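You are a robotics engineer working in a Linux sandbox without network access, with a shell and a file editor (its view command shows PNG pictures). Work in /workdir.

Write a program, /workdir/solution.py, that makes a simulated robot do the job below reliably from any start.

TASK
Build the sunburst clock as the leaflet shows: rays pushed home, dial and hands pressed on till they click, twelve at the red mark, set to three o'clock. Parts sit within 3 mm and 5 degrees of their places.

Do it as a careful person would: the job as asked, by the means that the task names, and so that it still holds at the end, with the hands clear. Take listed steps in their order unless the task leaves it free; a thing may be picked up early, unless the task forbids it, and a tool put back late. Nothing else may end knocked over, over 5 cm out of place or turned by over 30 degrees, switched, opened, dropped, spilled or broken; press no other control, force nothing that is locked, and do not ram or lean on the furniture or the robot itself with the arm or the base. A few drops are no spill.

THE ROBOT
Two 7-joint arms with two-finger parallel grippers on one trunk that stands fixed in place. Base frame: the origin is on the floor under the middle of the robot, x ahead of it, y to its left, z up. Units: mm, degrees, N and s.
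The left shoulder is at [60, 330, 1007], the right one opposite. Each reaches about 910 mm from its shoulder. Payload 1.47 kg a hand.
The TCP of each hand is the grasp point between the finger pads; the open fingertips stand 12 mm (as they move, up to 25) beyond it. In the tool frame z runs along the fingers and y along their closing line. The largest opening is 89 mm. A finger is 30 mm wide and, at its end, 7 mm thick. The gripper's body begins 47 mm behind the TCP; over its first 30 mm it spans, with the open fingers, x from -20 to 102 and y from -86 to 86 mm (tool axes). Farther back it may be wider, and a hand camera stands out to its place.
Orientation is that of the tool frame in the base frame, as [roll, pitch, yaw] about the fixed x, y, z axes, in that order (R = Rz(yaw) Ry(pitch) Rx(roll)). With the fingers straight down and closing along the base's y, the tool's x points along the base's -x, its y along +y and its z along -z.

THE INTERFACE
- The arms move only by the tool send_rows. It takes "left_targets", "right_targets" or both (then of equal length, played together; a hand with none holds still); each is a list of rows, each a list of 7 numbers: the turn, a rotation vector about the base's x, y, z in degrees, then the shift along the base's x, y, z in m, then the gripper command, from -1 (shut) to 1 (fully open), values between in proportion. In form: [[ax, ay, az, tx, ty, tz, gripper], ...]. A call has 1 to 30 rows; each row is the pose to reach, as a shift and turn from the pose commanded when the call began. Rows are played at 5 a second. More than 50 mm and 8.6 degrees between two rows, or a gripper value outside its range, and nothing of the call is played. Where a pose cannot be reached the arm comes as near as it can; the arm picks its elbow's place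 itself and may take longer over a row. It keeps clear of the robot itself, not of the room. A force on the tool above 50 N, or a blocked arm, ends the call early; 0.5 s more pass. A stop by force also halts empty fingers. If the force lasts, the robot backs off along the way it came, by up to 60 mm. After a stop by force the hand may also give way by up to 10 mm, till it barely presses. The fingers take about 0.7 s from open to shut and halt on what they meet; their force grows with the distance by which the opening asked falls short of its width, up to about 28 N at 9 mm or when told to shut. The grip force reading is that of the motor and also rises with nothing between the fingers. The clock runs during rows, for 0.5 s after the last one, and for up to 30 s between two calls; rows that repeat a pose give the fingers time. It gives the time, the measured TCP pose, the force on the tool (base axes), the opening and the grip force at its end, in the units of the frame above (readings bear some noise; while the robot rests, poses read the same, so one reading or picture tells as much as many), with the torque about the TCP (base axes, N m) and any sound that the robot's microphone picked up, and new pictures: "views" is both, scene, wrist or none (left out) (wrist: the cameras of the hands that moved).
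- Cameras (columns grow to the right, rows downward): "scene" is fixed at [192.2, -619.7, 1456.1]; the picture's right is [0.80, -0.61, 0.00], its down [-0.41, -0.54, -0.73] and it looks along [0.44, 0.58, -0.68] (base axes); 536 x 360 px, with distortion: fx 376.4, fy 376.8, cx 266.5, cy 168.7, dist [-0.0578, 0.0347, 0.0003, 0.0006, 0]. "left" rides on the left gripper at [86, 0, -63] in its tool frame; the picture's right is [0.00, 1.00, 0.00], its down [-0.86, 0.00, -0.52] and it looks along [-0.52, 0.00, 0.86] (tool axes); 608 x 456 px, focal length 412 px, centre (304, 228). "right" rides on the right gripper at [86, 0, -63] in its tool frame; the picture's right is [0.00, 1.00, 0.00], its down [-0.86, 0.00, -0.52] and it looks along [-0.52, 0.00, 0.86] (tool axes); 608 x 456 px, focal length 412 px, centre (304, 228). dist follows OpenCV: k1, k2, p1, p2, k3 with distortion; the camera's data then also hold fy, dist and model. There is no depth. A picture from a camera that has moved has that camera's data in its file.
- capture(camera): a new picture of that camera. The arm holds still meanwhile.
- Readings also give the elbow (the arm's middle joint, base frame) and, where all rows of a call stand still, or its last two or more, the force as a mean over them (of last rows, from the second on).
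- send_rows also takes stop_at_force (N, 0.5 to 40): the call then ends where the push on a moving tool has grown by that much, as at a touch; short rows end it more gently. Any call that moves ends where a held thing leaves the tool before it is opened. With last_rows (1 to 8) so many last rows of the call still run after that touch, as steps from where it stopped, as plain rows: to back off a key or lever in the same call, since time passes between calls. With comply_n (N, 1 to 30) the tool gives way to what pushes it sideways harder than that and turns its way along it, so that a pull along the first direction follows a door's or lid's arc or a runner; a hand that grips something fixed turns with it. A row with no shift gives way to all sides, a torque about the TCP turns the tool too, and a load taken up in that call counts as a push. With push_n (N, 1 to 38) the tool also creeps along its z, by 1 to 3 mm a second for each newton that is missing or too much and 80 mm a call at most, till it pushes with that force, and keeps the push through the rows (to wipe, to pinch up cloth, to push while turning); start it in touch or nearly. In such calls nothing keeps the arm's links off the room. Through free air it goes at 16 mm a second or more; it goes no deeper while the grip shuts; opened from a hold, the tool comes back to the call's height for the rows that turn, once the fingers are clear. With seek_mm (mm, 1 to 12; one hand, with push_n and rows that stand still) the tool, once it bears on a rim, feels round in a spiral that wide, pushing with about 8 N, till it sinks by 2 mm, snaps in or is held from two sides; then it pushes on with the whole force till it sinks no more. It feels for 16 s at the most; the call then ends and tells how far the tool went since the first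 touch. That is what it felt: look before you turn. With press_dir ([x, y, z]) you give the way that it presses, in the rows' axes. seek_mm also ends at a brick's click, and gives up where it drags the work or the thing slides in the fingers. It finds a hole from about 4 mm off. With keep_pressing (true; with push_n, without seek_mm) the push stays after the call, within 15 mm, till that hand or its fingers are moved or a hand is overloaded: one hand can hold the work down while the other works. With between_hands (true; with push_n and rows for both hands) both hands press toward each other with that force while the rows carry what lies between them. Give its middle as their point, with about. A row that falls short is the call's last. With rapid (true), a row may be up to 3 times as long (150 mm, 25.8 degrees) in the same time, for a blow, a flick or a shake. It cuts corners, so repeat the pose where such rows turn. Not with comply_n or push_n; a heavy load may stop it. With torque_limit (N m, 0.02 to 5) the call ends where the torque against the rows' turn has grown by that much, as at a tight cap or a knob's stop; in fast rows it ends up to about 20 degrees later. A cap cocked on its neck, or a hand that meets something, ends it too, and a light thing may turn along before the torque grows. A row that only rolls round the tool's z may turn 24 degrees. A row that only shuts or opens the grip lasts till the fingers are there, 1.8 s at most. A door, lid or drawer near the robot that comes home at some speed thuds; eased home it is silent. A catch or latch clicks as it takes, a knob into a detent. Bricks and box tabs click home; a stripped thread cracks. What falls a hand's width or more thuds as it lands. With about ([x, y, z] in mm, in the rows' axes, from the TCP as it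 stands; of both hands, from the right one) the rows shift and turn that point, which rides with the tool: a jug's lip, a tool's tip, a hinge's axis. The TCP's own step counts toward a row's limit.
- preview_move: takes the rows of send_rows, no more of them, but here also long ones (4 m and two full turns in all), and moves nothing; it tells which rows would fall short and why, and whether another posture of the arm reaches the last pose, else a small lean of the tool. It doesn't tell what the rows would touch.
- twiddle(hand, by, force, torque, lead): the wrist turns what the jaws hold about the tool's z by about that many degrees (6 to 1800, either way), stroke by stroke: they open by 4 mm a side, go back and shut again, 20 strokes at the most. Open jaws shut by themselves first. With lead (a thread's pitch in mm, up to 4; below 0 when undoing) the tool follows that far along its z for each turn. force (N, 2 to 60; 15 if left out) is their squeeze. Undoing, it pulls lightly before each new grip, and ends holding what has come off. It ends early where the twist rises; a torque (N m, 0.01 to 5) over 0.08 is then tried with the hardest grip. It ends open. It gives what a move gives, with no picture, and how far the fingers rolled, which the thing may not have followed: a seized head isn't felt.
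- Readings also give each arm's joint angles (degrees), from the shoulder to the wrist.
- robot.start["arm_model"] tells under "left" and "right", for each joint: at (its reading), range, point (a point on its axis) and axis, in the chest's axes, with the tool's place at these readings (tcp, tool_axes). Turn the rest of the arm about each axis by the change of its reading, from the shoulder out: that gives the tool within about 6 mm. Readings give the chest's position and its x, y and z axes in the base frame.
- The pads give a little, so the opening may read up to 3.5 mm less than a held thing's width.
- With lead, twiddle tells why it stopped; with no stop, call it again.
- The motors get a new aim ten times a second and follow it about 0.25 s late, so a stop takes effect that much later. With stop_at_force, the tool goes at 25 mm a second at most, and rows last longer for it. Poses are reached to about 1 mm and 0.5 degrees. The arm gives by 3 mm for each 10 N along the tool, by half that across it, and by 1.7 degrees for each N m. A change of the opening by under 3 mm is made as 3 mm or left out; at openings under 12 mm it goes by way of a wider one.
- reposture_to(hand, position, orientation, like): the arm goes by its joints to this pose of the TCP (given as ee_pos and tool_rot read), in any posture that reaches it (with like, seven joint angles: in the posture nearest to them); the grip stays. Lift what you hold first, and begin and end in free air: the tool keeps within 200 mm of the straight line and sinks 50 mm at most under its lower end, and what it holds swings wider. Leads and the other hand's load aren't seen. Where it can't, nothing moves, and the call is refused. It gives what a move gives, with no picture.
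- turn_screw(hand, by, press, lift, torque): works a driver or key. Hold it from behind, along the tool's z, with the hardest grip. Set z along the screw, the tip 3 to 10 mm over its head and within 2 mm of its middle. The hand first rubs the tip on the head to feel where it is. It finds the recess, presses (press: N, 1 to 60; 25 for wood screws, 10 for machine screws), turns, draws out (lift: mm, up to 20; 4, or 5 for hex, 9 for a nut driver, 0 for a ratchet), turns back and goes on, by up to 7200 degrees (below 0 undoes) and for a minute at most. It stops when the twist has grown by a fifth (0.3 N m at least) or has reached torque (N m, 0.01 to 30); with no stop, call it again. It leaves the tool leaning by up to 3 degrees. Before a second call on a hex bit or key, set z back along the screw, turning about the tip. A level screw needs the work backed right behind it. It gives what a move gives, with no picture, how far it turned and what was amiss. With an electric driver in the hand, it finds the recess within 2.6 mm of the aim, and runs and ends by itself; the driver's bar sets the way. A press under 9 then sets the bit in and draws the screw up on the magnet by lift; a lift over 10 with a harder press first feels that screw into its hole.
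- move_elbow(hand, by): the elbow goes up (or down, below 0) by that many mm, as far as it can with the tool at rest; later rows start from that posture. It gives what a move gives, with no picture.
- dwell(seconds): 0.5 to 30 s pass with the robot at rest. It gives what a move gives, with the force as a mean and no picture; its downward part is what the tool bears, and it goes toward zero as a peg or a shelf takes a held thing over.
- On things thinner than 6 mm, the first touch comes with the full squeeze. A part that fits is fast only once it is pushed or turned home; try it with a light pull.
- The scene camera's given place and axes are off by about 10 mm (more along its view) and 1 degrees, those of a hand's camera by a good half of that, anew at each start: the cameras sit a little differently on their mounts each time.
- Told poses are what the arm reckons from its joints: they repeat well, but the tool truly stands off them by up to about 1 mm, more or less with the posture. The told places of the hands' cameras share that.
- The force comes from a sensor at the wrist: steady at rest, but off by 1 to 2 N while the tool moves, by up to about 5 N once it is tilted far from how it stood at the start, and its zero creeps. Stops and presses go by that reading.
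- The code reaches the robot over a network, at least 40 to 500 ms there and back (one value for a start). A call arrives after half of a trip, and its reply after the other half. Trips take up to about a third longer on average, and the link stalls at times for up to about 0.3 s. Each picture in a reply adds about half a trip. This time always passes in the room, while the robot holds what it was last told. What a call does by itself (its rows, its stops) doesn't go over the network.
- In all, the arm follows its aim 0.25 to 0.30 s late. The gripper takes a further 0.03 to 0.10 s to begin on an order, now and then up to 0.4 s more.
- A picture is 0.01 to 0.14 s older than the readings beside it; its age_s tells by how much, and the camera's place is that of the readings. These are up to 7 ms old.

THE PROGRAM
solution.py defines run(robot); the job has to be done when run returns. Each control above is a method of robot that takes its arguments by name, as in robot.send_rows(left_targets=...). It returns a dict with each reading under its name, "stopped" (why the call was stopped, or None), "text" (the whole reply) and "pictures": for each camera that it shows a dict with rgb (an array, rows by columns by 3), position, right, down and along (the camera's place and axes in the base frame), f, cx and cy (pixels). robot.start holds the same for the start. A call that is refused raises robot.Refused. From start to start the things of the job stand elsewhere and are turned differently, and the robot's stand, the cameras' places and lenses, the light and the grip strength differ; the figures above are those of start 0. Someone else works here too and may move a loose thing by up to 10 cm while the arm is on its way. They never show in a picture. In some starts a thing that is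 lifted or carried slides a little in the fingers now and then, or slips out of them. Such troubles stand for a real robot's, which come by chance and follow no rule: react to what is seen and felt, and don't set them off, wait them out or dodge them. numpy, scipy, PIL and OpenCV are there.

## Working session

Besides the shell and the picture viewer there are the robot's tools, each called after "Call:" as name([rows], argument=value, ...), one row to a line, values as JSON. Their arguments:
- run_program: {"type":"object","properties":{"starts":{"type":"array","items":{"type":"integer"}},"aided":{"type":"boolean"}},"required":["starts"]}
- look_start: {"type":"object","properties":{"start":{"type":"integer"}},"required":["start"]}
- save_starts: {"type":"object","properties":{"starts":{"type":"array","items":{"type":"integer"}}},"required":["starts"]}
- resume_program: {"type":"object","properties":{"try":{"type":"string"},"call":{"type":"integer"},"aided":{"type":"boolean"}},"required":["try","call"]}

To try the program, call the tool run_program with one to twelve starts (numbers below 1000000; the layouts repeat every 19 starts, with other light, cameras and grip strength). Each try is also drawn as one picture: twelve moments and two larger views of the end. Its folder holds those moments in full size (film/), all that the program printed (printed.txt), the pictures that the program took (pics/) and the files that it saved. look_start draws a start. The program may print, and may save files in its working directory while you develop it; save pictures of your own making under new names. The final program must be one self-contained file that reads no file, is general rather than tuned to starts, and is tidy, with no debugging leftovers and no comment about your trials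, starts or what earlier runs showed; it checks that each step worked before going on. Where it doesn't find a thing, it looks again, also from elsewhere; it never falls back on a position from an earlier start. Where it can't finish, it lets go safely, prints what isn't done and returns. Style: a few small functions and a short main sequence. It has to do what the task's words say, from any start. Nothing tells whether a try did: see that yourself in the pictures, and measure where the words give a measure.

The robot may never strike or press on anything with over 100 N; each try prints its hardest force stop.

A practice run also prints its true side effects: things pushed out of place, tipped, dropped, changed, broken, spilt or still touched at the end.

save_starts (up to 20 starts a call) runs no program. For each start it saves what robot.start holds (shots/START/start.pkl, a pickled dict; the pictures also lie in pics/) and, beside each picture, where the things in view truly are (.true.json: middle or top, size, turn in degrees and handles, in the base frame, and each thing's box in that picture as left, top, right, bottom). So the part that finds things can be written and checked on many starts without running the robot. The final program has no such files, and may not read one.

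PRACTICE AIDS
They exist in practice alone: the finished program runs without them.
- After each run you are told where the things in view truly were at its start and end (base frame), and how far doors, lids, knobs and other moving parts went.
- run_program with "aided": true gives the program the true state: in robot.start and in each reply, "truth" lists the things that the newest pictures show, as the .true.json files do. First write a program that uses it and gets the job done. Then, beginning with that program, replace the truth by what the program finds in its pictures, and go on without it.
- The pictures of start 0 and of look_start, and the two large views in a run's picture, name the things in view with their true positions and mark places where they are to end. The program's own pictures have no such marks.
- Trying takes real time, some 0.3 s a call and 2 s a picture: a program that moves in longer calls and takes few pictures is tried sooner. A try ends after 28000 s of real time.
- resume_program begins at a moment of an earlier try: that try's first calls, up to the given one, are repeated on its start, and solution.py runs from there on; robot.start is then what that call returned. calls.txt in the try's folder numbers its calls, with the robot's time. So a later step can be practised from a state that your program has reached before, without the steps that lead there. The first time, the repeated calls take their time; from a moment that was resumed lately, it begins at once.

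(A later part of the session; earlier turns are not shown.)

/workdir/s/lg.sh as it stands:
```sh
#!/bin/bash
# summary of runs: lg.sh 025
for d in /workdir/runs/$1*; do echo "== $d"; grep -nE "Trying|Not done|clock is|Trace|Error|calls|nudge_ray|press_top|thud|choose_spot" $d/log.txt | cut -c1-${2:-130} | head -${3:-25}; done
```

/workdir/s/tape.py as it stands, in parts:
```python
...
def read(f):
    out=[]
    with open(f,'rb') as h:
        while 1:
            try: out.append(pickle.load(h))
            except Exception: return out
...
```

Call:
run_program(starts=[65,68,72,74,60,67], aided=true)

```text
start 65: the program ran to its end; ended at 2243 s after 1109 calls; force stops 0; side effects: none; picture: runs/025_start65/film.png
truly, at the start (base frame, mm): clock drum middle [617.0, 5.0, 756.0], turned 51.0 degrees; walnut ray middle [570.0, 320.0, 752.0], turned -92.0 degrees; brass rod middle [540.0, -270.0, 750.0], turned -91.0 degrees; walnut ray middle [616.0, 319.0, 752.0], turned -92.0 degrees; brass rod middle [575.0, -271.0, 750.0], turned -91.0 degrees; walnut ray middle [662.0, 317.0, 752.0], turned -92.0 degrees; brass rod middle [629.0, -367.0, 743.0], turned 77.0 degrees; walnut ray middle [708.0, 315.0, 752.0], turned -92.0 degrees; brass rod middle [672.0, -148.0, 737.0], turned -177.0 degrees; walnut ray middle [754.0, 314.0, 752.0], turned -92.0 degrees; brass rod middle [865.0, -169.0, 737.0], turned -24.0 degrees; walnut ray middle [800.0, 312.0, 752.0], turned -92.0 degrees; brass rod middle [715.0, -274.0, 750.0], turned -91.0 degrees; clock dial middle [829.0, -347.0, 749.0], turned -144.0 degrees; short hour hand middle [634.0, 422.0, 742.0], turned -2.0 degrees; long minute hand middle [753.0, 418.0, 743.0], turned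 -92.0 degrees
truly, at the end (base frame, mm): clock drum middle [597.0, 39.0, 756.0], turned 47.0 degrees; walnut ray middle [676.0, -34.0, 738.0], turned -42.0 degrees; brass rod middle [533.0, -30.0, 740.0], turned -133.0 degrees; walnut ray middle [699.0, 68.0, 738.0], turned 16.0 degrees; brass rod middle [504.0, 61.0, 739.0], turned 167.0 degrees; walnut ray middle [623.0, 142.0, 739.0], turned 75.0 degrees; brass rod middle [626.0, -51.0, 740.0], turned -71.0 degrees; walnut ray middle [495.0, 9.0, 738.0], turned -165.0 degrees; brass rod middle [693.0, 18.0, 740.0], turned -11.0 degrees; walnut ray middle [573.0, -65.0, 740.0], turned -104.0 degrees; brass rod middle [572.0, 131.0, 740.0], turned 104.0 degrees; walnut ray middle [520.0, 112.0, 739.0], turned 136.0 degrees; brass rod middle [664.0, 112.0, 740.0], turned 49.0 degrees; clock dial middle [597.0, 39.0, 761.0], turned 45.0 degrees; short hour hand middle [608.0, 50.0, 773.0], turned 46.0 degrees; long minute hand middle [587.0, 78.0, 769.0], turned 40.0 degrees
Trying again: the rays do not show round the dial
Trying again: the rays do not show round the dial
Trying again: no minute hand is in sight
Trying again: no minute hand is in sight
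Trying again: no minute hand is in sight
Trying again: the rays do not show round the dial
Not done: minute hand, last check
calls 1109 cpu 208

start 68: the program ran to its end; ended at 1997 s after 981 calls; force stops 0; side effects: none; picture: runs/025_start68/film.png
truly, at the start (base frame, mm): clock drum middle [722.0, -54.0, 756.0], turned 77.0 degrees; walnut ray middle [559.0, 173.0, 752.0], turned -95.0 degrees; brass rod middle [523.0, -370.0, 746.0], turned 68.0 degrees; walnut ray middle [605.0, 169.0, 752.0], turned -95.0 degrees; brass rod middle [649.0, -342.0, 737.0], turned -179.0 degrees; walnut ray middle [651.0, 165.0, 752.0], turned -95.0 degrees; brass rod middle [610.0, -424.0, 750.0], turned -90.0 degrees; walnut ray middle [697.0, 161.0, 752.0], turned -95.0 degrees; brass rod middle [645.0, -424.0, 750.0], turned -90.0 degrees; walnut ray middle [743.0, 157.0, 752.0], turned -95.0 degrees; brass rod middle [588.0, -524.0, 737.0], turned -172.0 degrees; walnut ray middle [789.0, 153.0, 752.0], turned -95.0 degrees; brass rod middle [738.0, -386.0, 745.0], turned 6.0 degrees; clock dial middle [864.0, -507.0, 746.0], turned 35.0 degrees; short hour hand middle [629.0, 271.0, 742.0], turned -5.0 degrees; long minute hand middle [747.0, 261.0, 743.0], turned -95.0 degrees
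truly, at the end (base frame, mm): clock drum middle [596.0, -109.0, 756.0], turned -79.0 degrees; walnut ray middle [491.0, -129.0, 738.0], turned -169.0 degrees; brass rod middle [507.0, -78.0, 739.0], turned 161.0 degrees; walnut ray middle [526.0, -28.0, 739.0], turned 131.0 degrees; brass rod middle [649.0, -340.0, 737.0], turned -180.0 degrees; walnut ray middle [560.0, -209.0, 738.0], turned -111.0 degrees; brass rod middle [685.0, -139.0, 740.0], turned -19.0 degrees; walnut ray middle [700.0, -90.0, 739.0], turned 10.0 degrees; brass rod middle [645.0, -424.0, 750.0], turned -90.0 degrees; walnut ray middle [632.0, -9.0, 738.0], turned 70.0 degrees; brass rod middle [588.0, -524.0, 737.0], turned -172.0 degrees; walnut ray middle [665.0, -189.0, 740.0], turned -50.0 degrees; brass rod middle [669.0, -48.0, 740.0], turned 38.0 degrees; clock dial middle [864.0, -507.0, 746.0], turned 35.0 degrees; short hour hand middle [629.0, 271.0, 742.0], turned -5.0 degrees; long minute hand middle [747.0, 261.0, 743.0], turned -95.0 degrees
Trying again: the right hand did not get where it was sent
Trying again: the right hand did not get where it was sent
Trying again: the right hand did not get where it was sent
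Trying again: the fingers met something on the way to the brass rod
Trying again: the fingers missed the brass rod
Trying again: the fingers missed the brass rod
Not done: brass rods, dial, hour hand, minute hand, last check
calls 981 cpu 178

start 72: the program ran to its end; ended at 2127 s after 1040 calls; force stops 0; side effects: none; picture: runs/025_start72/film.png
truly, at the start (base frame, mm): clock drum middle [727.0, -103.0, 756.0], turned 112.0 degrees; walnut ray middle [559.0, 173.0, 752.0], turned -94.0 degrees; brass rod middle [505.0, -405.0, 741.0], turned 110.0 degrees; walnut ray middle [605.0, 170.0, 752.0], turned -94.0 degrees; brass rod middle [572.0, -391.0, 750.0], turned -93.0 degrees; walnut ray middle [650.0, 167.0, 752.0], turned -94.0 degrees; brass rod middle [607.0, -393.0, 750.0], turned -93.0 degrees; walnut ray middle [696.0, 164.0, 752.0], turned -94.0 degrees; brass rod middle [602.0, -474.0, 745.0], turned 174.0 degrees; walnut ray middle [742.0, 161.0, 752.0], turned -94.0 degrees; brass rod middle [677.0, -397.0, 750.0], turned -93.0 degrees; walnut ray middle [788.0, 158.0, 752.0], turned -94.0 degrees; brass rod middle [712.0, -399.0, 750.0], turned -93.0 degrees; clock dial middle [821.0, -419.0, 755.0], turned 94.0 degrees; short hour hand middle [626.0, 273.0, 742.0], turned -4.0 degrees; long minute hand middle [744.0, 265.0, 743.0], turned -94.0 degrees
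truly, at the end (base frame, mm): clock drum middle [614.0, -125.0, 756.0], turned 93.0 degrees; walnut ray middle [720.0, -118.0, 738.0], turned 4.0 degrees; brass rod middle [513.0, -71.0, 737.0], turned 151.0 degrees; walnut ray middle [671.0, -214.0, 739.0], turned -58.0 degrees; brass rod middle [534.0, -175.0, 740.0], turned -149.0 degrees; walnut ray middle [661.0, -30.0, 739.0], turned 64.0 degrees; brass rod middle [699.0, -167.0, 740.0], turned -26.0 degrees; walnut ray middle [507.0, -130.0, 739.0], turned -177.0 degrees; brass rod middle [617.0, -219.0, 740.0], turned -89.0 degrees; walnut ray middle [565.0, -219.0, 738.0], turned -118.0 degrees; brass rod middle [604.0, -6.0, 737.0], turned 98.0 degrees; walnut ray middle [557.0, -35.0, 740.0], turned 122.0 degrees; brass rod middle [701.0, -64.0, 740.0], turned 37.0 degrees; clock dial middle [614.0, -125.0, 761.0], turned 91.0 degrees; short hour hand middle [613.0, -109.0, 773.0], turned 93.0 degrees; long minute hand middle [589.0, -126.0, 782.0], turned 93.0 degrees
Trying again: the fingers met something on the way to the walnut ray
Trying again: the fingers missed the brass rod
Trying again: the fingers missed the brass rod
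Not done: last check
calls 1040 cpu 115

start 74: the program ran to its end; ended at 1927 s after 983 calls; force stops 0; side effects: none; picture: runs/025_start74/film.png
truly, at the start (base frame, mm): clock drum middle [611.0, 32.0, 756.0], turned 102.0 degrees; walnut ray middle [563.0, 310.0, 752.0], turned -96.0 degrees; brass rod middle [540.0, -324.0, 750.0], turned -90.0 degrees; walnut ray middle [608.0, 305.0, 752.0], turned -96.0 degrees; brass rod middle [575.0, -324.0, 750.0], turned -90.0 degrees; walnut ray middle [654.0, 301.0, 752.0], turned -96.0 degrees; brass rod middle [809.0, -269.0, 746.0], turned 45.0 degrees; walnut ray middle [700.0, 296.0, 752.0], turned -96.0 degrees; brass rod middle [645.0, -324.0, 750.0], turned -90.0 degrees; walnut ray middle [746.0, 291.0, 752.0], turned -96.0 degrees; brass rod middle [503.0, -354.0, 737.0], turned -91.0 degrees; walnut ray middle [791.0, 286.0, 752.0], turned -96.0 degrees; brass rod middle [715.0, -324.0, 750.0], turned -90.0 degrees; clock dial middle [834.0, -411.0, 747.0], turned -172.0 degrees; short hour hand middle [634.0, 407.0, 742.0], turned -6.0 degrees; long minute hand middle [752.0, 395.0, 743.0], turned -96.0 degrees
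truly, at the end (base frame, mm): clock drum middle [603.0, -1.0, 756.0], turned 104.0 degrees; walnut ray middle [573.0, -103.0, 739.0], turned -107.0 degrees; brass rod middle [512.0, 27.0, 739.0], turned 162.0 degrees; walnut ray middle [676.0, -78.0, 740.0], turned -47.0 degrees; brass rod middle [694.0, -26.0, 740.0], turned -15.0 degrees; walnut ray middle [706.0, 26.0, 738.0], turned 15.0 degrees; brass rod middle [578.0, 91.0, 740.0], turned 107.0 degrees; walnut ray middle [634.0, 101.0, 738.0], turned 73.0 degrees; brass rod middle [536.0, -67.0, 740.0], turned -135.0 degrees; walnut ray middle [530.0, 76.0, 740.0], turned 133.0 degrees; brass rod middle [628.0, -92.0, 740.0], turned -74.0 degrees; walnut ray middle [500.0, -28.0, 739.0], turned -165.0 degrees; brass rod middle [671.0, 66.0, 740.0], turned 45.0 degrees; clock dial middle [603.0, -1.0, 761.0], turned 101.0 degrees; long minute hand middle [752.0, 395.0, 743.0], turned -96.0 degrees; ray rest middle [680.0, 324.0, 739.0], turned -96.0 degrees
Trying again: the fingers missed the brass rod
Trying again: the fingers missed the brass rod
Trying again: the fingers missed the brass rod
Trying again: the rays do not show round the dial
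Trying again: the rays do not show round the dial
Trying again: the rays do not show round the dial
Not done: dial, hour hand, minute hand, last check
calls 983 cpu 125

start 60: the program ran to its end; ended at 2697 s after 1153 calls; force stops 0; side effects: none; picture: runs/025_start60/film.png
truly, at the start (base frame, mm): clock drum middle [708.0, -60.0, 756.0], turned -171.0 degrees; walnut ray middle [613.0, 214.0, 752.0], turned -93.0 degrees; brass rod middle [590.0, -424.0, 750.0], turned -90.0 degrees; walnut ray middle [659.0, 212.0, 752.0], turned -93.0 degrees; brass rod middle [625.0, -424.0, 750.0], turned -90.0 degrees; walnut ray middle [705.0, 209.0, 752.0], turned -93.0 degrees; brass rod middle [660.0, -424.0, 750.0], turned -90.0 degrees; walnut ray middle [751.0, 207.0, 752.0], turned -93.0 degrees; brass rod middle [605.0, -543.0, 737.0], turned -161.0 degrees; walnut ray middle [797.0, 205.0, 752.0], turned -93.0 degrees; brass rod middle [551.0, -376.0, 737.0], turned 85.0 degrees; walnut ray middle [843.0, 202.0, 752.0], turned -93.0 degrees; brass rod middle [726.0, -536.0, 737.0], turned -2.0 degrees; clock dial middle [885.0, -453.0, 755.0], turned 108.0 degrees; short hour hand middle [679.0, 315.0, 742.0], turned -3.0 degrees; long minute hand middle [798.0, 309.0, 743.0], turned -93.0 degrees
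truly, at the end (base frame, mm): clock drum middle [611.0, -68.0, 756.0], turned 150.0 degrees; walnut ray middle [662.0, -161.0, 739.0], turned -61.0 degrees; brass rod middle [590.0, -424.0, 750.0], turned -90.0 degrees; walnut ray middle [717.0, -70.0, 740.0], turned -2.0 degrees; brass rod middle [625.0, -424.0, 750.0], turned -90.0 degrees; walnut ray middle [505.0, -66.0, 740.0], turned 178.0 degrees; brass rod middle [660.0, -424.0, 750.0], turned -90.0 degrees; walnut ray middle [557.0, -160.0, 739.0], turned -121.0 degrees; brass rod middle [605.0, -543.0, 737.0], turned -161.0 degrees; walnut ray middle [804.0, 204.0, 756.0], turned -92.0 degrees; brass rod middle [551.0, -376.0, 737.0], turned 85.0 degrees; walnut ray middle [558.0, 24.0, 739.0], turned 119.0 degrees; brass rod middle [726.0, -536.0, 737.0], turned -2.0 degrees; clock dial middle [885.0, -453.0, 755.0], turned 108.0 degrees; short hour hand middle [679.0, 315.0, 742.0], turned -3.0 degrees; long minute hand middle [798.0, 309.0, 743.0], turned -93.0 degrees
Trying again: no walnut ray is in sight
Trying again: no walnut ray is in sight
Trying again: no walnut ray is in sight
Trying again: no walnut ray is in sight
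Trying again: no walnut ray is in sight
Trying again: no walnut ray is in sight
Not done: walnut rays, brass rods, dial, hour hand, minute hand, last check
calls 1153 cpu 538

start 67: the program ran to its end; ended at 2198 s after 1110 calls; force stops 0; side effects: none; picture: runs/025_start67/film.png
truly, at the start (base frame, mm): clock drum middle [624.0, -48.0, 756.0], turned -153.0 degrees; walnut ray middle [569.0, 304.0, 752.0], turned -88.0 degrees; brass rod middle [486.0, -339.0, 737.0], turned -94.0 degrees; walnut ray middle [615.0, 305.0, 752.0], turned -88.0 degrees; brass rod middle [564.0, -316.0, 750.0], turned -84.0 degrees; walnut ray middle [661.0, 307.0, 752.0], turned -88.0 degrees; brass rod middle [599.0, -312.0, 750.0], turned -84.0 degrees; walnut ray middle [707.0, 309.0, 752.0], turned -88.0 degrees; brass rod middle [633.0, -309.0, 750.0], turned -84.0 degrees; walnut ray middle [753.0, 310.0, 752.0], turned -88.0 degrees; brass rod middle [668.0, -305.0, 750.0], turned -84.0 degrees; walnut ray middle [799.0, 312.0, 752.0], turned -88.0 degrees; brass rod middle [734.0, -185.0, 737.0], turned -1.0 degrees; clock dial middle [845.0, -324.0, 752.0], turned 157.0 degrees; short hour hand middle [626.0, 410.0, 742.0], turned 2.0 degrees; long minute hand middle [745.0, 414.0, 743.0], turned -88.0 degrees
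truly, at the end (base frame, mm): clock drum middle [618.0, -9.0, 756.0], turned -143.0 degrees; walnut ray middle [682.0, -95.0, 739.0], turned -54.0 degrees; brass rod middle [631.0, -102.0, 740.0], turned -81.0 degrees; walnut ray middle [725.0, 3.0, 738.0], turned 6.0 degrees; brass rod middle [694.0, 47.0, 740.0], turned 36.0 degrees; walnut ray middle [660.0, 88.0, 740.0], turned 66.0 degrees; brass rod middle [529.0, 27.0, 740.0], turned 159.0 degrees; walnut ray middle [513.0, -21.0, 739.0], turned -174.0 degrees; brass rod middle [540.0, -71.0, 740.0], turned -140.0 degrees; walnut ray middle [575.0, -106.0, 740.0], turned -115.0 degrees; brass rod middle [605.0, 84.0, 740.0], turned 99.0 degrees; walnut ray middle [555.0, 77.0, 738.0], turned 126.0 degrees; brass rod middle [706.0, -48.0, 740.0], turned -25.0 degrees; clock dial middle [618.0, -9.0, 761.0], turned -146.0 degrees; short hour hand middle [606.0, -18.0, 773.0], turned -143.0 degrees; long minute hand middle [633.0, -29.0, 782.0], turned -143.0 degrees
Trying again: the left hand did not get where it was sent
Trying again: the fingers missed the walnut ray
Trying again: the fingers met something on the way to the walnut ray
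Trying again: the fingers missed the brass rod
Not done: last check
calls 1110 cpu 119
```

```bash
/workdir/s/lg.sh 025
```

```text
== /workdir/runs/025_start60
15:  38 choose_spot [608. -64.   0.] walnut ray:60 brass rod:-75
174:Trying again: no walnut ray is in sight
181:Trying again: no walnut ray is in sight
188:Trying again: no walnut ray is in sight
195:Trying again: no walnut ray is in sight
202:Trying again: no walnut ray is in sight
209:Trying again: no walnut ray is in sight
216:Trying again: no walnut ray is in sight
223:Trying again: no walnut ray is in sight
230:Trying again: no walnut ray is in sight
237:Trying again: no walnut ray is in sight
244:Trying again: no walnut ray is in sight
251:Trying again: no walnut ray is in sight
258:Trying again: no walnut ray is in sight
263:771 nudge_ray  walnut ray 240 4.2
271:Trying again: no walnut ray is in sight
278:Trying again: no walnut ray is in sight
285:Trying again: no walnut ray is in sight
292:Trying again: no walnut ray is in sight
299:Trying again: no walnut ray is in sight
306:Trying again: no walnut ray is in sight
313:Trying again: no walnut ray is in sight
320:Trying again: no walnut ray is in sight
327:Trying again: no walnut ray is in sight
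334:Trying again: no walnut ray is in sight
== /workdir/runs/025_start65
15:  38 choose_spot [596.  44.   0.] walnut ray:60 brass rod:-75
194:352 nudge_ray  walnut ray 120 1.8
362:652 nudge_ray  brass rod 210 3.3
382:681 nudge_ray  brass rod 30 3.3
388:692 nudge_ray  brass rod 90 3.5
390:699 nudge_ray  brass rod 330 2.9
437:Trying again: the rays do not show round the dial
441:Trying again: the rays do not show round the dial
465:Trying again: the rays do not show round the dial
490:Trying again: the rays do not show round the dial
499:Trying again: the rays do not show round the dial
508:Trying again: the left hand did not get where it was sent
514:Trying again: the rays do not show round the dial
518:Trying again: the rays do not show round the dial
522:Trying again: no minute hand is in sight
526:Trying again: no minute hand is in sight
531:Trying again: no minute hand is in sight
535:Trying again: the rays do not show round the dial
536:Not done: minute hand, last check
537:calls 1109 cpu 208
== /workdir/runs/025_start67
15:  38 choose_spot [600.   0.   0.] walnut ray:75 brass rod:-75
148:    270 ! stopped in row 2 (left hand): the held thing left the tool; the commanded p thud 
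149:Trying again: the left hand did not get where it was sent
165:Trying again: the fingers missed the walnut ray
315:561 nudge_ray  brass rod 30 3.7
357:635 nudge_ray  brass rod 270 4.0
385:689 nudge_ray  brass rod 210 2.4
427:761 nudge_ray  brass rod 270 3.1
520:897 nudge_ray  walnut ray 120 5.8
522:904 nudge_ray  walnut ray 180 5.6
524:Trying again: the fingers met something on the way to the walnut ray
529:912 nudge_ray  walnut ray 120 5.5
531:919 nudge_ray  walnut ray 180 5.5
533:926 nudge_ray  walnut ray 300 5.4
535:934 nudge_ray  brass rod 90 4.8
537:Trying again: the fingers missed the brass rod
543:947 nudge_ray  walnut ray 120 5.8
545:955 nudge_ray  walnut ray 180 5.4
547:962 nudge_ray  walnut ray 300 5.6
549:970 nudge_ray  brass rod 30 2.1
551:977 nudge_ray  brass rod 90 4.8
553:985 nudge_ray  brass rod 150 7.5
555:992 nudge_ray  brass rod 210 3.2
557:999 nudge_ray  brass rod 270 5.9
559:1007 nudge_ray  brass rod 330 7.0
== /workdir/runs/025_start68
17:  39 choose_spot [ 596. -108.    0.] walnut ray:60 brass rod:-75
151:Trying again: the left hand did not get where it was sent
194:Trying again: the left hand did not get where it was sent
236:Trying again: the right hand did not get where it was sent
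247:Trying again: the fingers met something on the way to the brass rod
258:Trying again: the fingers met something on the way to the brass rod
267:Trying again: the right hand did not get where it was sent
276:Trying again: the right hand did not get where it was sent
285:Trying again: the right hand did not get where it was sent
332:Trying again: the fingers met something on the way to the brass rod
341:Trying again: the right hand did not get where it was sent
350:Trying again: the right hand did not get where it was sent
359:Trying again: the right hand did not get where it was sent
370:Trying again: the fingers met something on the way to the brass rod
379:Trying again: the right hand did not get where it was sent
388:Trying again: the right hand did not get where it was sent
397:Trying again: the right hand did not get where it was sent
408:Trying again: the fingers met something on the way to the brass rod
417:Trying again: the right hand did not get where it was sent
426:Trying again: the right hand did not get where it was sent
435:Trying again: the right hand did not get where it was sent
444:Trying again: the right hand did not get where it was sent
482:Trying again: the right hand did not get where it was sent
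493:Trying again: the fingers met something on the way to the brass rod
504:Trying again: the fingers met something on the way to the brass rod
== /workdir/runs/025_start72
15:  42 choose_spot [ 596. -108.    0.] walnut ray:60 brass rod:-75
329:580 nudge_ray  brass rod 150 3.4
371:650 nudge_ray  brass rod 30 3.3
377:659 nudge_ray  walnut ray 300 2.6
405:713 nudge_ray  brass rod 270 2.4
510:874 nudge_ray  walnut ray 0 6.1
512:881 nudge_ray  walnut ray 60 5.3
514:888 nudge_ray  walnut ray 240 5.5
516:Trying again: the fingers met something on the way to the walnut ray
521:896 nudge_ray  walnut ray 60 4.5
523:903 nudge_ray  walnut ray 240 3.7
525:910 nudge_ray  walnut ray 300 5.6
527:917 nudge_ray  brass rod 30 8.9
529:924 nudge_ray  brass rod 90 6.4
535:933 nudge_ray  walnut ray 300 5.8
537:940 nudge_ray  brass rod 150 3.5
539:947 nudge_ray  brass rod 270 2.7
541:955 nudge_ray  brass rod 330 8.8
547:965 nudge_ray  walnut ray 240 5.5
549:972 nudge_ray  walnut ray 300 5.6
551:979 nudge_ray  brass rod 90 4.6
557:988 nudge_ray  walnut ray 240 5.4
559:995 nudge_ray  walnut ray 300 5.5
561:1002 nudge_ray  brass rod 150 3.2
563:Trying again: the fingers missed the brass rod
== /workdir/runs/025_start74
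15:  38 choose_spot [600.   0.   0.] walnut ray:75 brass rod:-75
322:573 nudge_ray  brass rod 150 3.0
369:Trying again: the fingers met something on the way to the brass rod
379:Trying again: the fingers met something on the way to the brass rod
384:667 nudge_ray  brass rod 30 2.6
395:Trying again: the fingers met something on the way to the brass rod
405:Trying again: the fingers met something on the way to the brass rod
415:Trying again: the fingers met something on the way to the brass rod
425:Trying again: the fingers missed the brass rod
436:Trying again: the fingers missed the brass rod
447:Trying again: the fingers missed the brass rod
458:Trying again: the fingers missed the brass rod
508:Trying again: the rays do not show round the dial
517:Trying again: the rays do not show round the dial
537:Trying again: the rays do not show round the dial
595:Not done: dial, hour hand, minute hand, last check
596:calls 983 cpu 125
```

```bash
cd /workdir/runs; cut -c1-170 025_start72/log.txt | sed -n '440,512p'; echo; cut -c1-170 025_start74/log.txt | sed -n '492,545p' | grep -v " pr "
```

```text
    768 pr [0.3 0.3 0.7] [ 600.6 -111.8  783.4] 21.2
770 fit_dial 
  772 find dial  <[ 600.2 -111.7  754.7] h-172.2 t[0.2 0.1] s0.92> err [ 0.9  0.6 -3.3] -0.2
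    772 see dial <[ 600.2 -111.7  758. ] h-172.2 t[ 0. -0.] s0.92> moved [-0.  -0.  -0.1] err [ 0.9  0.6 -0. ] -0.2
772 set_right  right dial <[ 600.2 -111.7  758. ] h-172.2 t[ 0. -0.] s0.92>
773 fit_hand  hour hand
  775 find dial  <[ 600.7 -110.6  755.5] h-172.1 t[ 0.4 -0.1] s0.90> err [ 0.2 -0.5 -2.5] -0.1
    775 see dial <[ 600.7 -110.6  758. ] h-172.1 t[0. 0.] s0.91> moved [ 0.   0.  -0.1] err [ 0.2 -0.5 -0. ] -0.1
  779 find hour hand  <[610.2 274.  737.2] h-3.7 t[0.  0.4] s0.91> err [-0.1 -0.1 -0.8] 0.3
    781 see hour hand <[610.1 273.8 737.7] h-3.6 t[-0.4 -0.6] s0.74> moved [-0.1 -0.2  0.5] err [-0.2 -0.3 -0.3] 0.4
  783 close_on left hour hand gap 15.9 off [ 0.8 -0.2 -0.3] tilt [-0.4 -0.6] j7 -15.4
784 put_on  left hour hand <[-0.9  0.  26.1] h-0.0 t[-0.4 -0.1] s0.00> <[ 600.7 -110.6  758. ] h-172.1 t[0. 0.] s0.91>
    787 see hour hand <[ 600.7 -110.3  805.6] h99.7 t[-1.3 -0.2] s0.95> moved [-0.1  0.1 -0. ] err [ 0.1  0.  -0.4] -0.3
    787 see dial <[ 600.8 -110.8  757.9] h-172.0 t[ 0. -0.] s0.88> moved [-0.1  0.3 -0.1] err [ 0.1 -0.2 -0.1] -0.0
    789 see hour hand <[ 600.7 -111.4  786.7] h99.8 t[-0.6 -0.3] s0.79> moved [-0.  -0.1  0. ] err [ 0.1  0.  -0.3] -0.2
    789 see dial <[ 600.8 -111.1  757.8] h-172.1 t[0. 0.] s0.90> moved [ 0.1  0.3 -0.1] err [ 0.2  0.1 -0.2] -0.1
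    792 force [-1.1 -0.8 -0.7] tcp [ 601.6 -110.9  813.2] | other [-0.5  0.   0.3] [ 520.  -420.1  959.9]
    794 force [-1.3 -0.1  1.3] tcp [ 601.8 -111.   800.7] | other [-0.5  0.2  0.7] [ 519.9 -420.1  959.9]
    798 force [-1.1 -0.9 -0.4] tcp [ 602.3 -111.2  812.1] | other [-0.5  0.1  0.6] [ 520.  -420.1  959.9]
    800 force [-1.5 -1.   2.2] tcp [ 601.5 -111.2  800.9] | other [-0.3  0.   0.6] [ 519.9 -420.1  959.9]
    803 force [-1.  -1.1 -0.5] tcp [ 601.3 -110.1  812.1] | other [-0.3 -0.1  0.7] [ 520.  -420.1  959.9]
    805 force [-1.  -0.9 -0.5] tcp [ 601.3 -110.5  800.1] | other [-0.4  0.1  0.6] [ 520.  -420.1  959.9]
806 press  left 18
    807 force [-1.  -1.  -0.4] tcp [ 601.2 -110.6  797.2] | other [-0.6  0.1  0.6] [ 520.  -420.1  959.9]
    808 pr [-0.2 -2.1  2.2] [ 601.  -110.3  795.5] 15.9
    809 pr [-0.4 -1.7  5.5] [ 600.8 -110.2  794.9] 15.9
    810 !  snap 
    810 pr [-2.5  0.2  9.2] [ 600.8 -110.3  794.2] 15.9
    811 pr [-0.7 -3.3  0. ] [ 600.8 -110.3  794.2] 15.9
813 fit_hand  hour hand
  815 find dial  <[ 601.  -110.4  755.5] h-172.1 t[ 0.2 -0.2] s0.91> err [ 0.   0.4 -2.5] -0.1
    815 see dial <[ 601.  -110.4  758. ] h-172.1 t[-0. -0.] s0.92> moved [ 0.   0.  -0.1] err [ 0.   0.4 -0. ] -0.1
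    817 see hour hand <[ 600.7 -110.3  768.6] h99.8 t[-0. -0.] s0.90> moved [0.2 0.3 0. ] err [ 0.2  0.  -0.4] -0.2
817 set_right  left hour hand <[ 600.7 -110.3  768.6] h99.8 t[-0. -0.] s0.90>
818 fit_hand  minute hand
  820 find dial  <[ 601.1 -110.4  755.7] h-172.1 t[ 0.3 -0.2] s0.90> err [-0.   0.4 -2.3] -0.1
    820 see dial <[ 601.1 -110.4  758. ] h-172.1 t[ 0. -0.] s0.91> moved [ 0.  -0.  -0.1] err [-0.   0.4 -0. ] -0.1
  824 find minute hand  <[718.6 266.8 737.5] h-3.6 t[0.1 0.2] s0.87> err [ 0.   0.1 -0.5] 0.4
    826 see minute hand <[717.7 267.1 738.8] h-3.7 t[ 0.1 -0.2] s0.68> moved [-0.9  0.2  1.3] err [-0.9  0.3  0.8] 0.3
  828 close_on left minute hand gap 14.0 off [ 0.5 -0.3  0.1] tilt [ 0.1 -0.2] j7 -12.4
829 put_on  left minute hand <[-0.6  0.  26.4] h0.0 t[ 0.  -0.3] s0.00> <[ 601.1 -110.4  758. ] h-172.1 t[ 0. -0.] s0.91>
    832 see minute hand <[ 599.8 -111.2  806.3] h-169.9 t[ 0.4 -0.4] s0.74> moved [ 1.8  0.4 -0.2] err [0.4 0.8 0.3] -0.9
    832 see dial <[ 601.2 -110.2  757.8] h-172.0 t[-0.  0.] s0.88> moved [-0.2 -0.1 -0.1] err [-0.2  0.2 -0.2] -0.0
    834 see minute hand <[ 600.8 -109.9  786.9] h-169.5 t[ 0.  -0.6] s0.64> moved [-0.3 -0.3  0. ] err [-0.6  0.7  0.9] -0.5
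    834 see dial <[ 601.5 -109.9  757.8] h-172.0 t[-0.  0.] s0.91> moved [-0.3 -0.2 -0.1] err [-0.5 -0.  -0.2] -0.0
    837 force [-1.  -1.  -0.7] tcp [ 603.1 -109.9  813.5] | other [-0.5  0.1  0.1] [ 520.  -420.1  959.9]
    839 force [-2.6 -0.3  2.7] tcp [ 603.  -110.   808.6] | other [-0.6  0.   0.2] [ 519.9 -420.   960. ]
    842 force [-1.1 -1.  -0.7] tcp [ 604.  -109.9  813.2] | other [-0.5 -0.1  0.4] [ 520.  -420.1  959.9]
    844 force [-2.1  0.   3.6] tcp [ 604.8 -110.4  809.6] | other [-0.2  0.3  0.2] [ 519.9 -420.1  960. ]
    847 force [-1.1 -1.1 -0.7] tcp [ 603.9 -108.8  812.9] | other [-0.5  0.3  0.4] [ 520.  -420.1  959.9]
    849 force [-1.3 -1.6  1.9] tcp [ 603.5 -109.6  808.8] | other [-0.5  0.3  0.3] [ 519.9 -420.1  959.9]
    852 force [-1.  -1.  -0.6] tcp [ 602.2 -108.3  813. ] | other [-0.7  0.2  0.5] [ 520.  -420.1  959.9]
    854 force [-1.4 -1.5  2. ] tcp [ 602.5 -109.2  808.3] | other [-0.4  0.2  0.5] [ 519.9 -420.1  959.9]
    857 force [-0.9 -1.  -0.8] tcp [ 601.7 -109.8  813.1] | other [-0.6  0.3  0.4] [ 520.  -420.1  959.9]
    859 force [-0.8 -1.9 -0.8] tcp [ 602.  -109.3  806.3] | other [-0.5 -0.1  0.2] [ 520.  -420.1  959.9]
860 press  left 18
    861 force [-0.9 -1.2 -0.2] tcp [ 602.1 -109.5  805.3] | other [-0.4  0.1  0.5] [ 520.  -420.1  959.9]
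    862 pr [-0.7 -1.7  2.7] [ 601.9 -109.5  805. ] 14.0
    863 !  snap 
    863 pr [-1.3 -1.   5.5] [ 601.9 -109.6  804.2] 14.0
    864 pr [-1.4 -0.6 -0.1] [ 602.1 -109.6  804.2] 14.0
866 fit_hand  minute hand
  869 find dial  <[ 600.8 -109.8  755.4] h-172.0 t[ 0.3 -0.2] s0.91> err [-0.8 -0.1 -2.6] -0.0
    869 see dial <[ 600.8 -109.8  758. ] h-172.0 t[-0.  0.] s0.92> moved [ 0.  -0.  -0.1] err [-0.8 -0.1 -0. ] -0.0
    871 see minute hand <[ 601.2 -109.8  776.6] h-169.8 t[0. 0.] s0.74> moved [-0.4  0.1  0. ] err [-1.   0.3 -0.4] 0.2
871 set_right  left minute hand <[ 601.2 -109.8  776.6] h-169.8 t[0. 0.] s0.74>
  874 find dial  <[ 600.1 -111.1  754.7] h-172.2 t[0.3 0. ] s0.91> err [ 0.1  1.1 -3.3] -0.2
    874 see dial <[ 600.1 -111.1  758. ] h-172.2 t[ 0. -0.] s0.92> moved [-0.  -0.  -0.1] err [ 0.1  1.1 -0. ] -0.2
  874 inspect 0:6.1 60:5.3 120:0.3 180:-0.7 240:5.5 300:5.8 | true 0:-0.5 60:0.6 120:0.5 180:0.9 240:1.0 300:-0.2
  874 inspect 30:-0.0 90:0.7 150:0.6 210:0.4 270:-0.0 330:1.1 | true 30:-0.3 90:0.7 150:1.2 210:1.7 270:0.5 330:1.5
874 nudge_ray  walnut ray 0 6.1
  878 close_on right walnut ray gap 24.0 off [ 0.2 -0.4  0.4] tilt [ 0. -0.] j7 36.9
881 nudge_ray  walnut ray 60 5.3

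    843 see dial <[ 832.2 -410.4  742.6] h-81.6 t[8.7 2.5] s0.93> moved [-0.1 -0.5 -2.4] err [-0.8 -0.7 -1.4] -0.6
  845 close_on right dial gap 21.2 off [ 0.  -0.1  0.6] tilt [  6.2 -18.4] j7 -19.7
846 put_on  right dial <[-11.4   0.   28.7] h76.4 t[ -0.1 -20.7] s0.00>
    849 see dial <[603.8   0.2 809. ] h-44.0 t[-0.1 -0.5] s0.92> moved [ 0.1 -0.3  0.3] err [ 0.4 -0.7 -1. ] -0.0
    851 see dial <[602.8   0.4 789. ] h-43.9 t[-0.5 -0.1] s0.92> moved [-0.1  0.   0. ] err [-0.4 -1.3 -1. ] 0.1
    855 force [-0.1  0.6  0.1] tcp [604.    0.1 819. ] | other [0.3 0.4 0.7] [520.1 418.7 960.2]
    856 ! stopped in row 10 (right hand): the force on the tool changed by as much as  ['stops so far: 1']
    860 force [0.4 0.6 0.4] tcp [605.5   0.6 819.8] | other [0.5 0.3 0.6] [520.1 418.7 960.2]
    861 ! stopped in row 9 (right hand): the force on the tool changed by as much as   ['stops so far: 1']
    864 force [0.2 0.3 0.5] tcp [604.9   1.5 819.2] | other [0.3 0.4 0.6] [520.1 418.7 960.2]
    865 ! stopped in row 9 (right hand): the force on the tool changed by as much as   ['stops so far: 1']
    869 force [-0.2  1.   0.3] tcp [603.5   0.8 820.3] | other [0.3 0.5 0.4] [520.1 418.7 960.2]
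    871 force [0.2 0.8 0.4] tcp [603.7   0.9 797.2] | other [0.4 0.4 0.4] [520.1 418.7 960.2]
874 fit_dial 
  877 find dial  <[603.5  -0.4 755.8] h-38.5 t[ 0.  -0.2] s0.92> err [ 1.3 -0.7 -3.2] -0.5
    877 see dial <[603.5  -0.4 758.4] h-38.5 t[-0.  0.] s0.93> moved [-0.  -0.  -0.1] err [ 1.3 -0.8 -0.6] -0.5
Trying again: the rays do not show round the dial
880 fit_dial 
  882 find dial  <[602.8   0.9 756.3] h-38.4 t[ 0.3 -0.1] s0.91> err [-0.1 -0.2 -2.7] -0.4
    882 see dial <[602.8   0.9 758.4] h-38.4 t[ 0. -0.] s0.92> moved [-0.   0.  -0.1] err [-0.1 -0.2 -0.6] -0.4
882 set_right  right dial <[602.8   0.9 758.4] h-38.4 t[ 0. -0.] s0.92>
  885 close_on right dial gap 21.9 off [ 0.4 -0.1  0.4] tilt [ 0. -0.] j7 -77.9
888 fit_dial 
  891 find dial  <[603.9  -0.1 755.8] h-165.3 t[ 0.1 -0. ] s0.94> err [-0.6  1.3 -3.2] -0.3
    891 see dial <[603.9  -0.1 758.4] h-165.3 t[-0.  0.] s0.94> moved [ 0.   0.  -0.1] err [-0.6  1.3 -0.6] -0.3
Trying again: the rays do not show round the dial
894 fit_dial 
  896 find dial  <[602.9   0.6 756. ] h-165.3 t[ 0.3 -0.1] s0.91> err [ 0.2  0.4 -3. ] -0.3
    896 see dial <[602.9   0.6 758.4] h-165.2 t[ 0. -0.] s0.92> moved [-0.  -0.  -0.1] err [ 0.2  0.3 -0.6] -0.2
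896 set_right  right dial <[602.9   0.6 758.4] h-165.2 t[ 0. -0.] s0.92>
  899 close_on right dial gap 21.2 off [ 0.8 -0.3  0.4] tilt [ 0. -0.] j7 -22.7
900 press  right 38
    901 force [0.2 1.2 1.3] tcp [603.7   0.3 785.7] | other [0.4 0.2 0.7] [519.8 420.1 960.5]
    908 !  snap ['stops so far: 1']
911 fit_dial 
  914 find dial  <[603.3  -0.8 754.6] h-168.3 t[ 0.1 -0.1] s0.93> err [-0.2  0.9 -3.4] -0.3
    914 see dial <[603.3  -0.8 758.4] h-168.3 t[-0. -0.] s0.94> moved [ 0.   0.  -0.1] err [-0.2  0.9  0.4] -0.3
Trying again: the rays do not show round the dial
917 fit_dial 
  919 find dial  <[602.3   0.3 755.3] h-168.2 t[ 0.4 -0.1] s0.90> err [ 0.6 -0.4 -2.7] -0.2
    919 see dial <[602.4   0.3 758.4] h-168.2 t[ 0. -0.] s0.91> moved [-0.  -0.  -0.1] err [ 0.6 -0.4  0.4] -0.2
919 set_right  right dial <[602.4   0.3 758.4] h-168.2 t[ 0. -0.] s0.91>
  922 close_on right dial gap 20.7 off [-0.1 -0.5  0.8] tilt [ 0. -0.] j7 -24.5
922 press  right 18
    923 force [-0.2  3.1  1.5] tcp [602.4  -0.3 786.1] | other [0.1 0.  0.5] [520.  420.2 960.3]
```

```bash
cd /workdir/runs; cut -c1-150 025_start65/log.txt | sed -n '470,525p' | grep -v " pr " | cut -c1-135; cd ../s; cat > t16.py <<'E'
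import tape,sys,glob,numpy as np
np.set_printoptions(precision=1,suppress=True,linewidth=200)
t=tape.read(sorted(glob.glob(f'/workdir/runs/{sys.argv[1]}*'))[-1]+'/tape.pkl')
for n in range(int(sys.argv[2]),int(sys.argv[3])+1):
    e=t[n]; r=e[2]; h='left' if 'left_targets' in e[1] else 'right'
    rows=np.array(e[1].get(h+'_targets',[[0]*7])); 
    print(n,h[0],len(rows),rows[-1,:3],rows[-1,3:6]*1000,*[k[:4] for k in e[1] if 'targets' not in k],'>',np.array(r[h+'_ee_pos']),np.array(r[h+'_tool_rot']),np.array(r[h+'_wrist_force']),r[h+'_finger_gap'],round(r[h+'_joint angles'][6]),(r['stopped'] or '')[15:70])
E
python t16.py 025_start74 897 910;  python t16.py 025_start74 920 932
```

```text
    829 see hour hand <[618.2 422.5 738. ] h-1.6 t[-0.6  3.2] s0.70> moved [-0.5 -0.2  0.5] err [-0.1 -0.1  0. ] 0.4
  831 close_on left hour hand gap 16.0 off [0.2 0.2 0.4] tilt [-0.6  3.2] j7 24.2
832 put_on  left hour hand <[-0.2  0.  26.8] h0.0 t[0.2 0.1] s0.00> <[601.   41.6 758.3] h134.9 t[-0. -0.] s0.92>
    835 see hour hand <[601.4  42.1 806.3] h45.4 t[ 0.5 -0.5] s0.90> moved [ 0.2  0.  -0.4] err [ 0.5 -0.2 -0.7] 0.4
    835 see dial <[600.9  41.1 758.2] h134.9 t[-0. -0.] s0.86> moved [-0.3  0.4 -0.1] err [ 0.1 -0.   0.2] -0.1
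    837 see hour hand <[601.5  41.4 787.3] h46.1 t[ 0.2 -0.4] s0.88> moved [-0.1  0.2 -0.1] err [-0.6  0.2 -1.7] 0.1
    837 see dial <[600.7  41.2 758. ] h134.9 t[0. 0.] s0.91> moved [ 0.2  0.1 -0.1] err [0.3 0.1 0. ] -0.1
    841 force [ 0.7 -0.1 -0.4] tcp [600.7  41.8 814.6] | other [ 0.1 -0.4 -0.6] [ 519.7 -420.4  960.4]
    843 force [ 0.7  0.  -0.4] tcp [600.9  41.6 802.2] | other [ 0.1 -0.3 -0.8] [ 519.7 -420.3  960.4]
844 press  left 18
    845 force [ 0.7 -0.1 -0.3] tcp [601.   41.6 799.3] | other [ 0.1 -0.4 -0.7] [ 519.7 -420.3  960.4]
    849 !  snap 
852 fit_hand  hour hand
  854 find dial  <[600.7  41.2 755. ] h134.9 t[ 0.3 -0.1] s0.91> err [ 0.4  0.1 -3. ] -0.1
    854 see dial <[600.8  41.2 758.3] h134.9 t[-0. -0.] s0.93> moved [-0.  -0.  -0.1] err [0.3 0.  0.3] -0.1
Trying again: the rays do not show round the dial
857 fit_hand  hour hand
  859 find dial  <[600.9  41.2 755.1] h135.0 t[ 0.3 -0.1] s0.92> err [ 0.2 -0.1 -2.9] -0.0
    859 see dial <[600.9  41.2 758.3] h135.0 t[-0. -0.] s0.93> moved [-0.  -0.  -0.1] err [ 0.2 -0.1  0.3] -0.0
    861 see hour hand <[600.9  41.2 768.9] h46.3 t[-0. -0.] s0.89> moved [-0.   0.1  0. ] err [-0.5 -0.1 -0.1] 0.3
861 set_right  left hour hand <[600.9  41.2 768.9] h46.3 t[-0. -0.] s0.89>
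862 fit_hand  minute hand
  864 find dial  <[600.7  41.6 755.1] h135.0 t[ 0.2 -0.1] s0.92> err [ 0.7 -0.2 -2.9] -0.0
    864 see dial <[600.7  41.6 758.3] h135.0 t[-0. -0.] s0.93> moved [-0.  -0.  -0.1] err [ 0.6 -0.2  0.3] -0.0
Trying again: the rays do not show round the dial
867 fit_hand  minute hand
  869 find dial  <[600.8  41.3 755.2] h134.9 t[ 0.2 -0. ] s0.91> err [ 0.3 -0.1 -2.8] -0.1
    869 see dial <[600.9  41.3 758.3] h134.9 t[-0. -0.] s0.92> moved [-0.  -0.  -0.1] err [ 0.3 -0.1  0.3] -0.1
  873 find minute hand  <[728.1 419.1 737.8] h-2.5 t[0.1 0.2] s0.88> err [-0.5  0.3 -0.2] -0.5
    875 see minute hand <[727.1 418.9 738.9] h-2.1 t[0.4 2.2] s0.77> moved [-1.  -0.3  1.1] err [-1.4  0.   0.9] -0.1
  877 close_on left minute hand gap 14.1 off [-0.1 -0.3  0.1] tilt [0.4 2.2] j7 13.8
878 put_on  left minute hand <[ 0.1  0.  26.4] h-0.1 t[-0. -0.] s0.00> <[600.9  41.3 758.3] h134.9 t[-0. -0.] s0.92>
    879 !   
Trying again: the left hand did not get where it was sent
    880 force [ 0.9  0.2 -0.5] tcp [606.3  57.  833.1] | other [-0.1 -0.2 -0.6] [ 520.  -420.3  960.3]
    881 !   
885 fit_hand  minute hand
  887 find dial  <[597.3  38.8 755.2] h134.9 t[ 0.3 -0.2] s0.91> err [-0.4 -0.1 -2.8] -0.1
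    887 see dial <[597.4  38.8 758.3] h134.9 t[ 0. -0.] s0.92> moved [-0.  -0.  -0.1] err [-0.4 -0.1  0.3] -0.1
Trying again: the rays do not show round the dial
890 fit_hand  minute hand
  892 find dial  <[597.1  38.5 755.2] h134.9 t[ 0.3 -0.1] s0.91> err [-0.4  0.3 -2.8] -0.1
    892 see dial <[597.1  38.5 758.3] h134.9 t[ 0. -0.] s0.93> moved [-0.  -0.  -0.1] err [-0.4  0.3  0.3] -0.1
Trying again: the rays do not show round the dial
895 fit_hand  minute hand
  897 find dial  <[597.4  38.6 755.3] h134.9 t[ 0.4 -0.2] s0.90> err [-0.6 -0.  -2.7] -0.1
    897 see dial <[597.4  38.6 758.3] h134.9 t[ 0. -0.] s0.91> moved [-0.  -0.  -0.1] err [-0.6 -0.   0.3] -0.1
Trying again: no minute hand is in sight
956 fit_hand  minute hand
  958 find dial  <[597.1  38.3 755.2] h134.8 t[ 0.3 -0.2] s0.91> err [-0.6  0.4 -2.8] -0.2
    958 see dial <[597.2  38.3 758.3] h134.8 t[-0. -0.] s0.91> moved [-0.  -0.  -0.1] err [-0.6  0.4  0.3] -0.2
897 r 8 [-8.1 30.2 30.4] [  39.5    0.5 -204.7] > [602.6   0.8 821. ] [-179.8   -0.1   31.2] [0.1 1.5 1.2] 42.3 -22 
898 r 14 [-0.2 -0.  -0.1] [  0.3  -0.2 -35.7] stop > [603.7   0.3 785.7] [179.7   0.2  31.2] [0.3 1.1 1.2] 42.3 -23 
899 r 1 [0. 0. 0.] [0. 0. 0.] > [603.7   0.3 785.7] [179.7   0.2  31.2] [0.1 1.2 1.2] 21.2 -23 
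900 r 3 [0.  0.  0.5] [0. 0. 0.] > [603.7   0.3 785.7] [179.7   0.2  31.7] [0.3 1.4 1.4] 21.2 -23 
901 r 2 [0. 0. 0.] [0. 0. 0.] > [603.7   0.3 785.7] [179.7   0.2  31.7] [0.2 1.2 1.3] 21.2 -23 
902 r 4 [0. 0. 0.] [-0.8 -0.5 -3.5] > [603.7   0.5 785.6] [179.7   0.   31.8] [-1.1  0.3  6.7] 21.2 -23 
903 r 4 [0. 0. 0.] [-1.2 -0.8 -3.5] > [603.6   0.5 785.6] [179.8  -0.2  31.8] [-0.6  1.  10.4] 20.7 -24 
904 r 4 [0. 0. 0.] [-1.  -0.6 -3.5] > [603.6   0.3 785.4] [179.8  -0.5  32. ] [-1.1  1.  15.3] 20.7 -24 
905 r 4 [0. 0. 0.] [-1.2 -0.6 -3.5] > [603.4   0.6 784.9] [179.8  -0.7  32. ] [-1.2  1.  18.9] 20.7 -24 
906 r 4 [0. 0. 0.] [-1.2 -0.6 -3.5] > [603.3   0.3 784.8] [179.9  -0.8  31.9] [ 0.6  1.8 22.5] 20.7 -24 
907 r 4 [0. 0. 0.] [-0.7 -0.3 -3.5] > [603.3   0.3 784.5] [179.8  -0.9  31.9] [-1.3  1.5 26.9] 20.7 -24 
908 r 4 [0. 0. 0.] [-1.3 -0.4 -3.5] > [603.   -0.  783.6] [179.9  -1.   32. ] [-2.2  0.4 31.4] 20.7 -24 
909 r 4 [0. 0. 0.] [ 6.7  3.3 22.4] > [602.7   0.3 783.9] [179.9   0.   31.9] [1.3 2.5 1.3] 20.4 -23 
910 r 1 [0. 0. 0.] [0. 0. 0.] > [602.8  -0.4 783.8] [179.9   0.   31.9] [0.1 0.8 1.1] 41.7 -23 
920 r 8 [-8.1 29.9 29.1] [  40.3    0.8 -205.6] > [602.7   1.1 819.8] [-179.9   -0.2   30. ] [0.4 1.2 1. ] 42.3 -24 
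921 r 14 [-0.2  0.1 -0.2] [ -0.3  -0.8 -34.5] stop > [602.4  -0.5 785.9] [-179.9   -0.4   29.9] [0.1 1.2 1. ] 42.3 -25 
922 r 1 [0. 0. 0.] [0. 0. 0.] > [602.3  -0.2 786.1] [179.9  -0.2  30. ] [-0.1  2.7  1.3] 20.7 -24 
923 r 2 [0. 0. 0.] [0. 0. 0.] > [602.4  -0.3 786.1] [179.9  -0.2  29.9] [-0.2  3.1  1.5] 20.7 -24 
924 r 4 [0. 0. 0.] [-0.8 -0.5 -3.5] > [602.3  -0.3 786.1] [179.9  -0.5  30. ] [-1.1  3.1  7.1] 20.7 -25 
925 r 4 [0. 0. 0.] [-1.1 -0.5 -3.5] > [602.3  -0.4 786. ] [179.9  -0.7  30.1] [-1.4  2.6 11. ] 20.7 -25 
926 r 4 [0. 0. 0.] [-1.2 -0.6 -3.5] > [602.3  -0.5 786. ] [-180.    -1.    30.2] [-1.6  3.  16.4] 20.7 -25 
927 r 4 [0. 0. 0.] [-0.9 -0.3 -2. ] > [602.2  -0.5 785.9] [179.9  -1.1  30.2] [-1.1  2.4 18.4] 20.7 -25 
928 r 4 [0. 0. 0.] [-0.6 -0.4 -1.4] > [602.2  -0.5 785.9] [179.9  -1.3  30.1] [ 0.3  2.8 19.2] 20.7 -25 
929 r 4 [0. 0. 0.] [-0.1 -0.2 -1.1] > [602.4  -0.8 785.5] [179.9  -1.3  30.1] [ 0.   2.3 19.8] 20.7 -25 
930 r 3 [0.  0.  3.1] [0. 0. 0.] > [602.2  -0.7 784.2] [179.8  -1.1  32.7] [ 0.5  3.  18.3] 20.4 -28 
931 r 4 [0. 0. 0.] [ 4.5  2.1 13.1] > [602.4  -1.  784.2] [-180.    -0.2   32.8] [-0.6  2.4  1.2] 20.4 -28 
932 r 1 [0. 0. 0.] [0. 0. 0.] > [602.5  -1.  784.2] [-180.    -0.2   32.8] [0.  0.9 1. ] 41.7 -28 
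```

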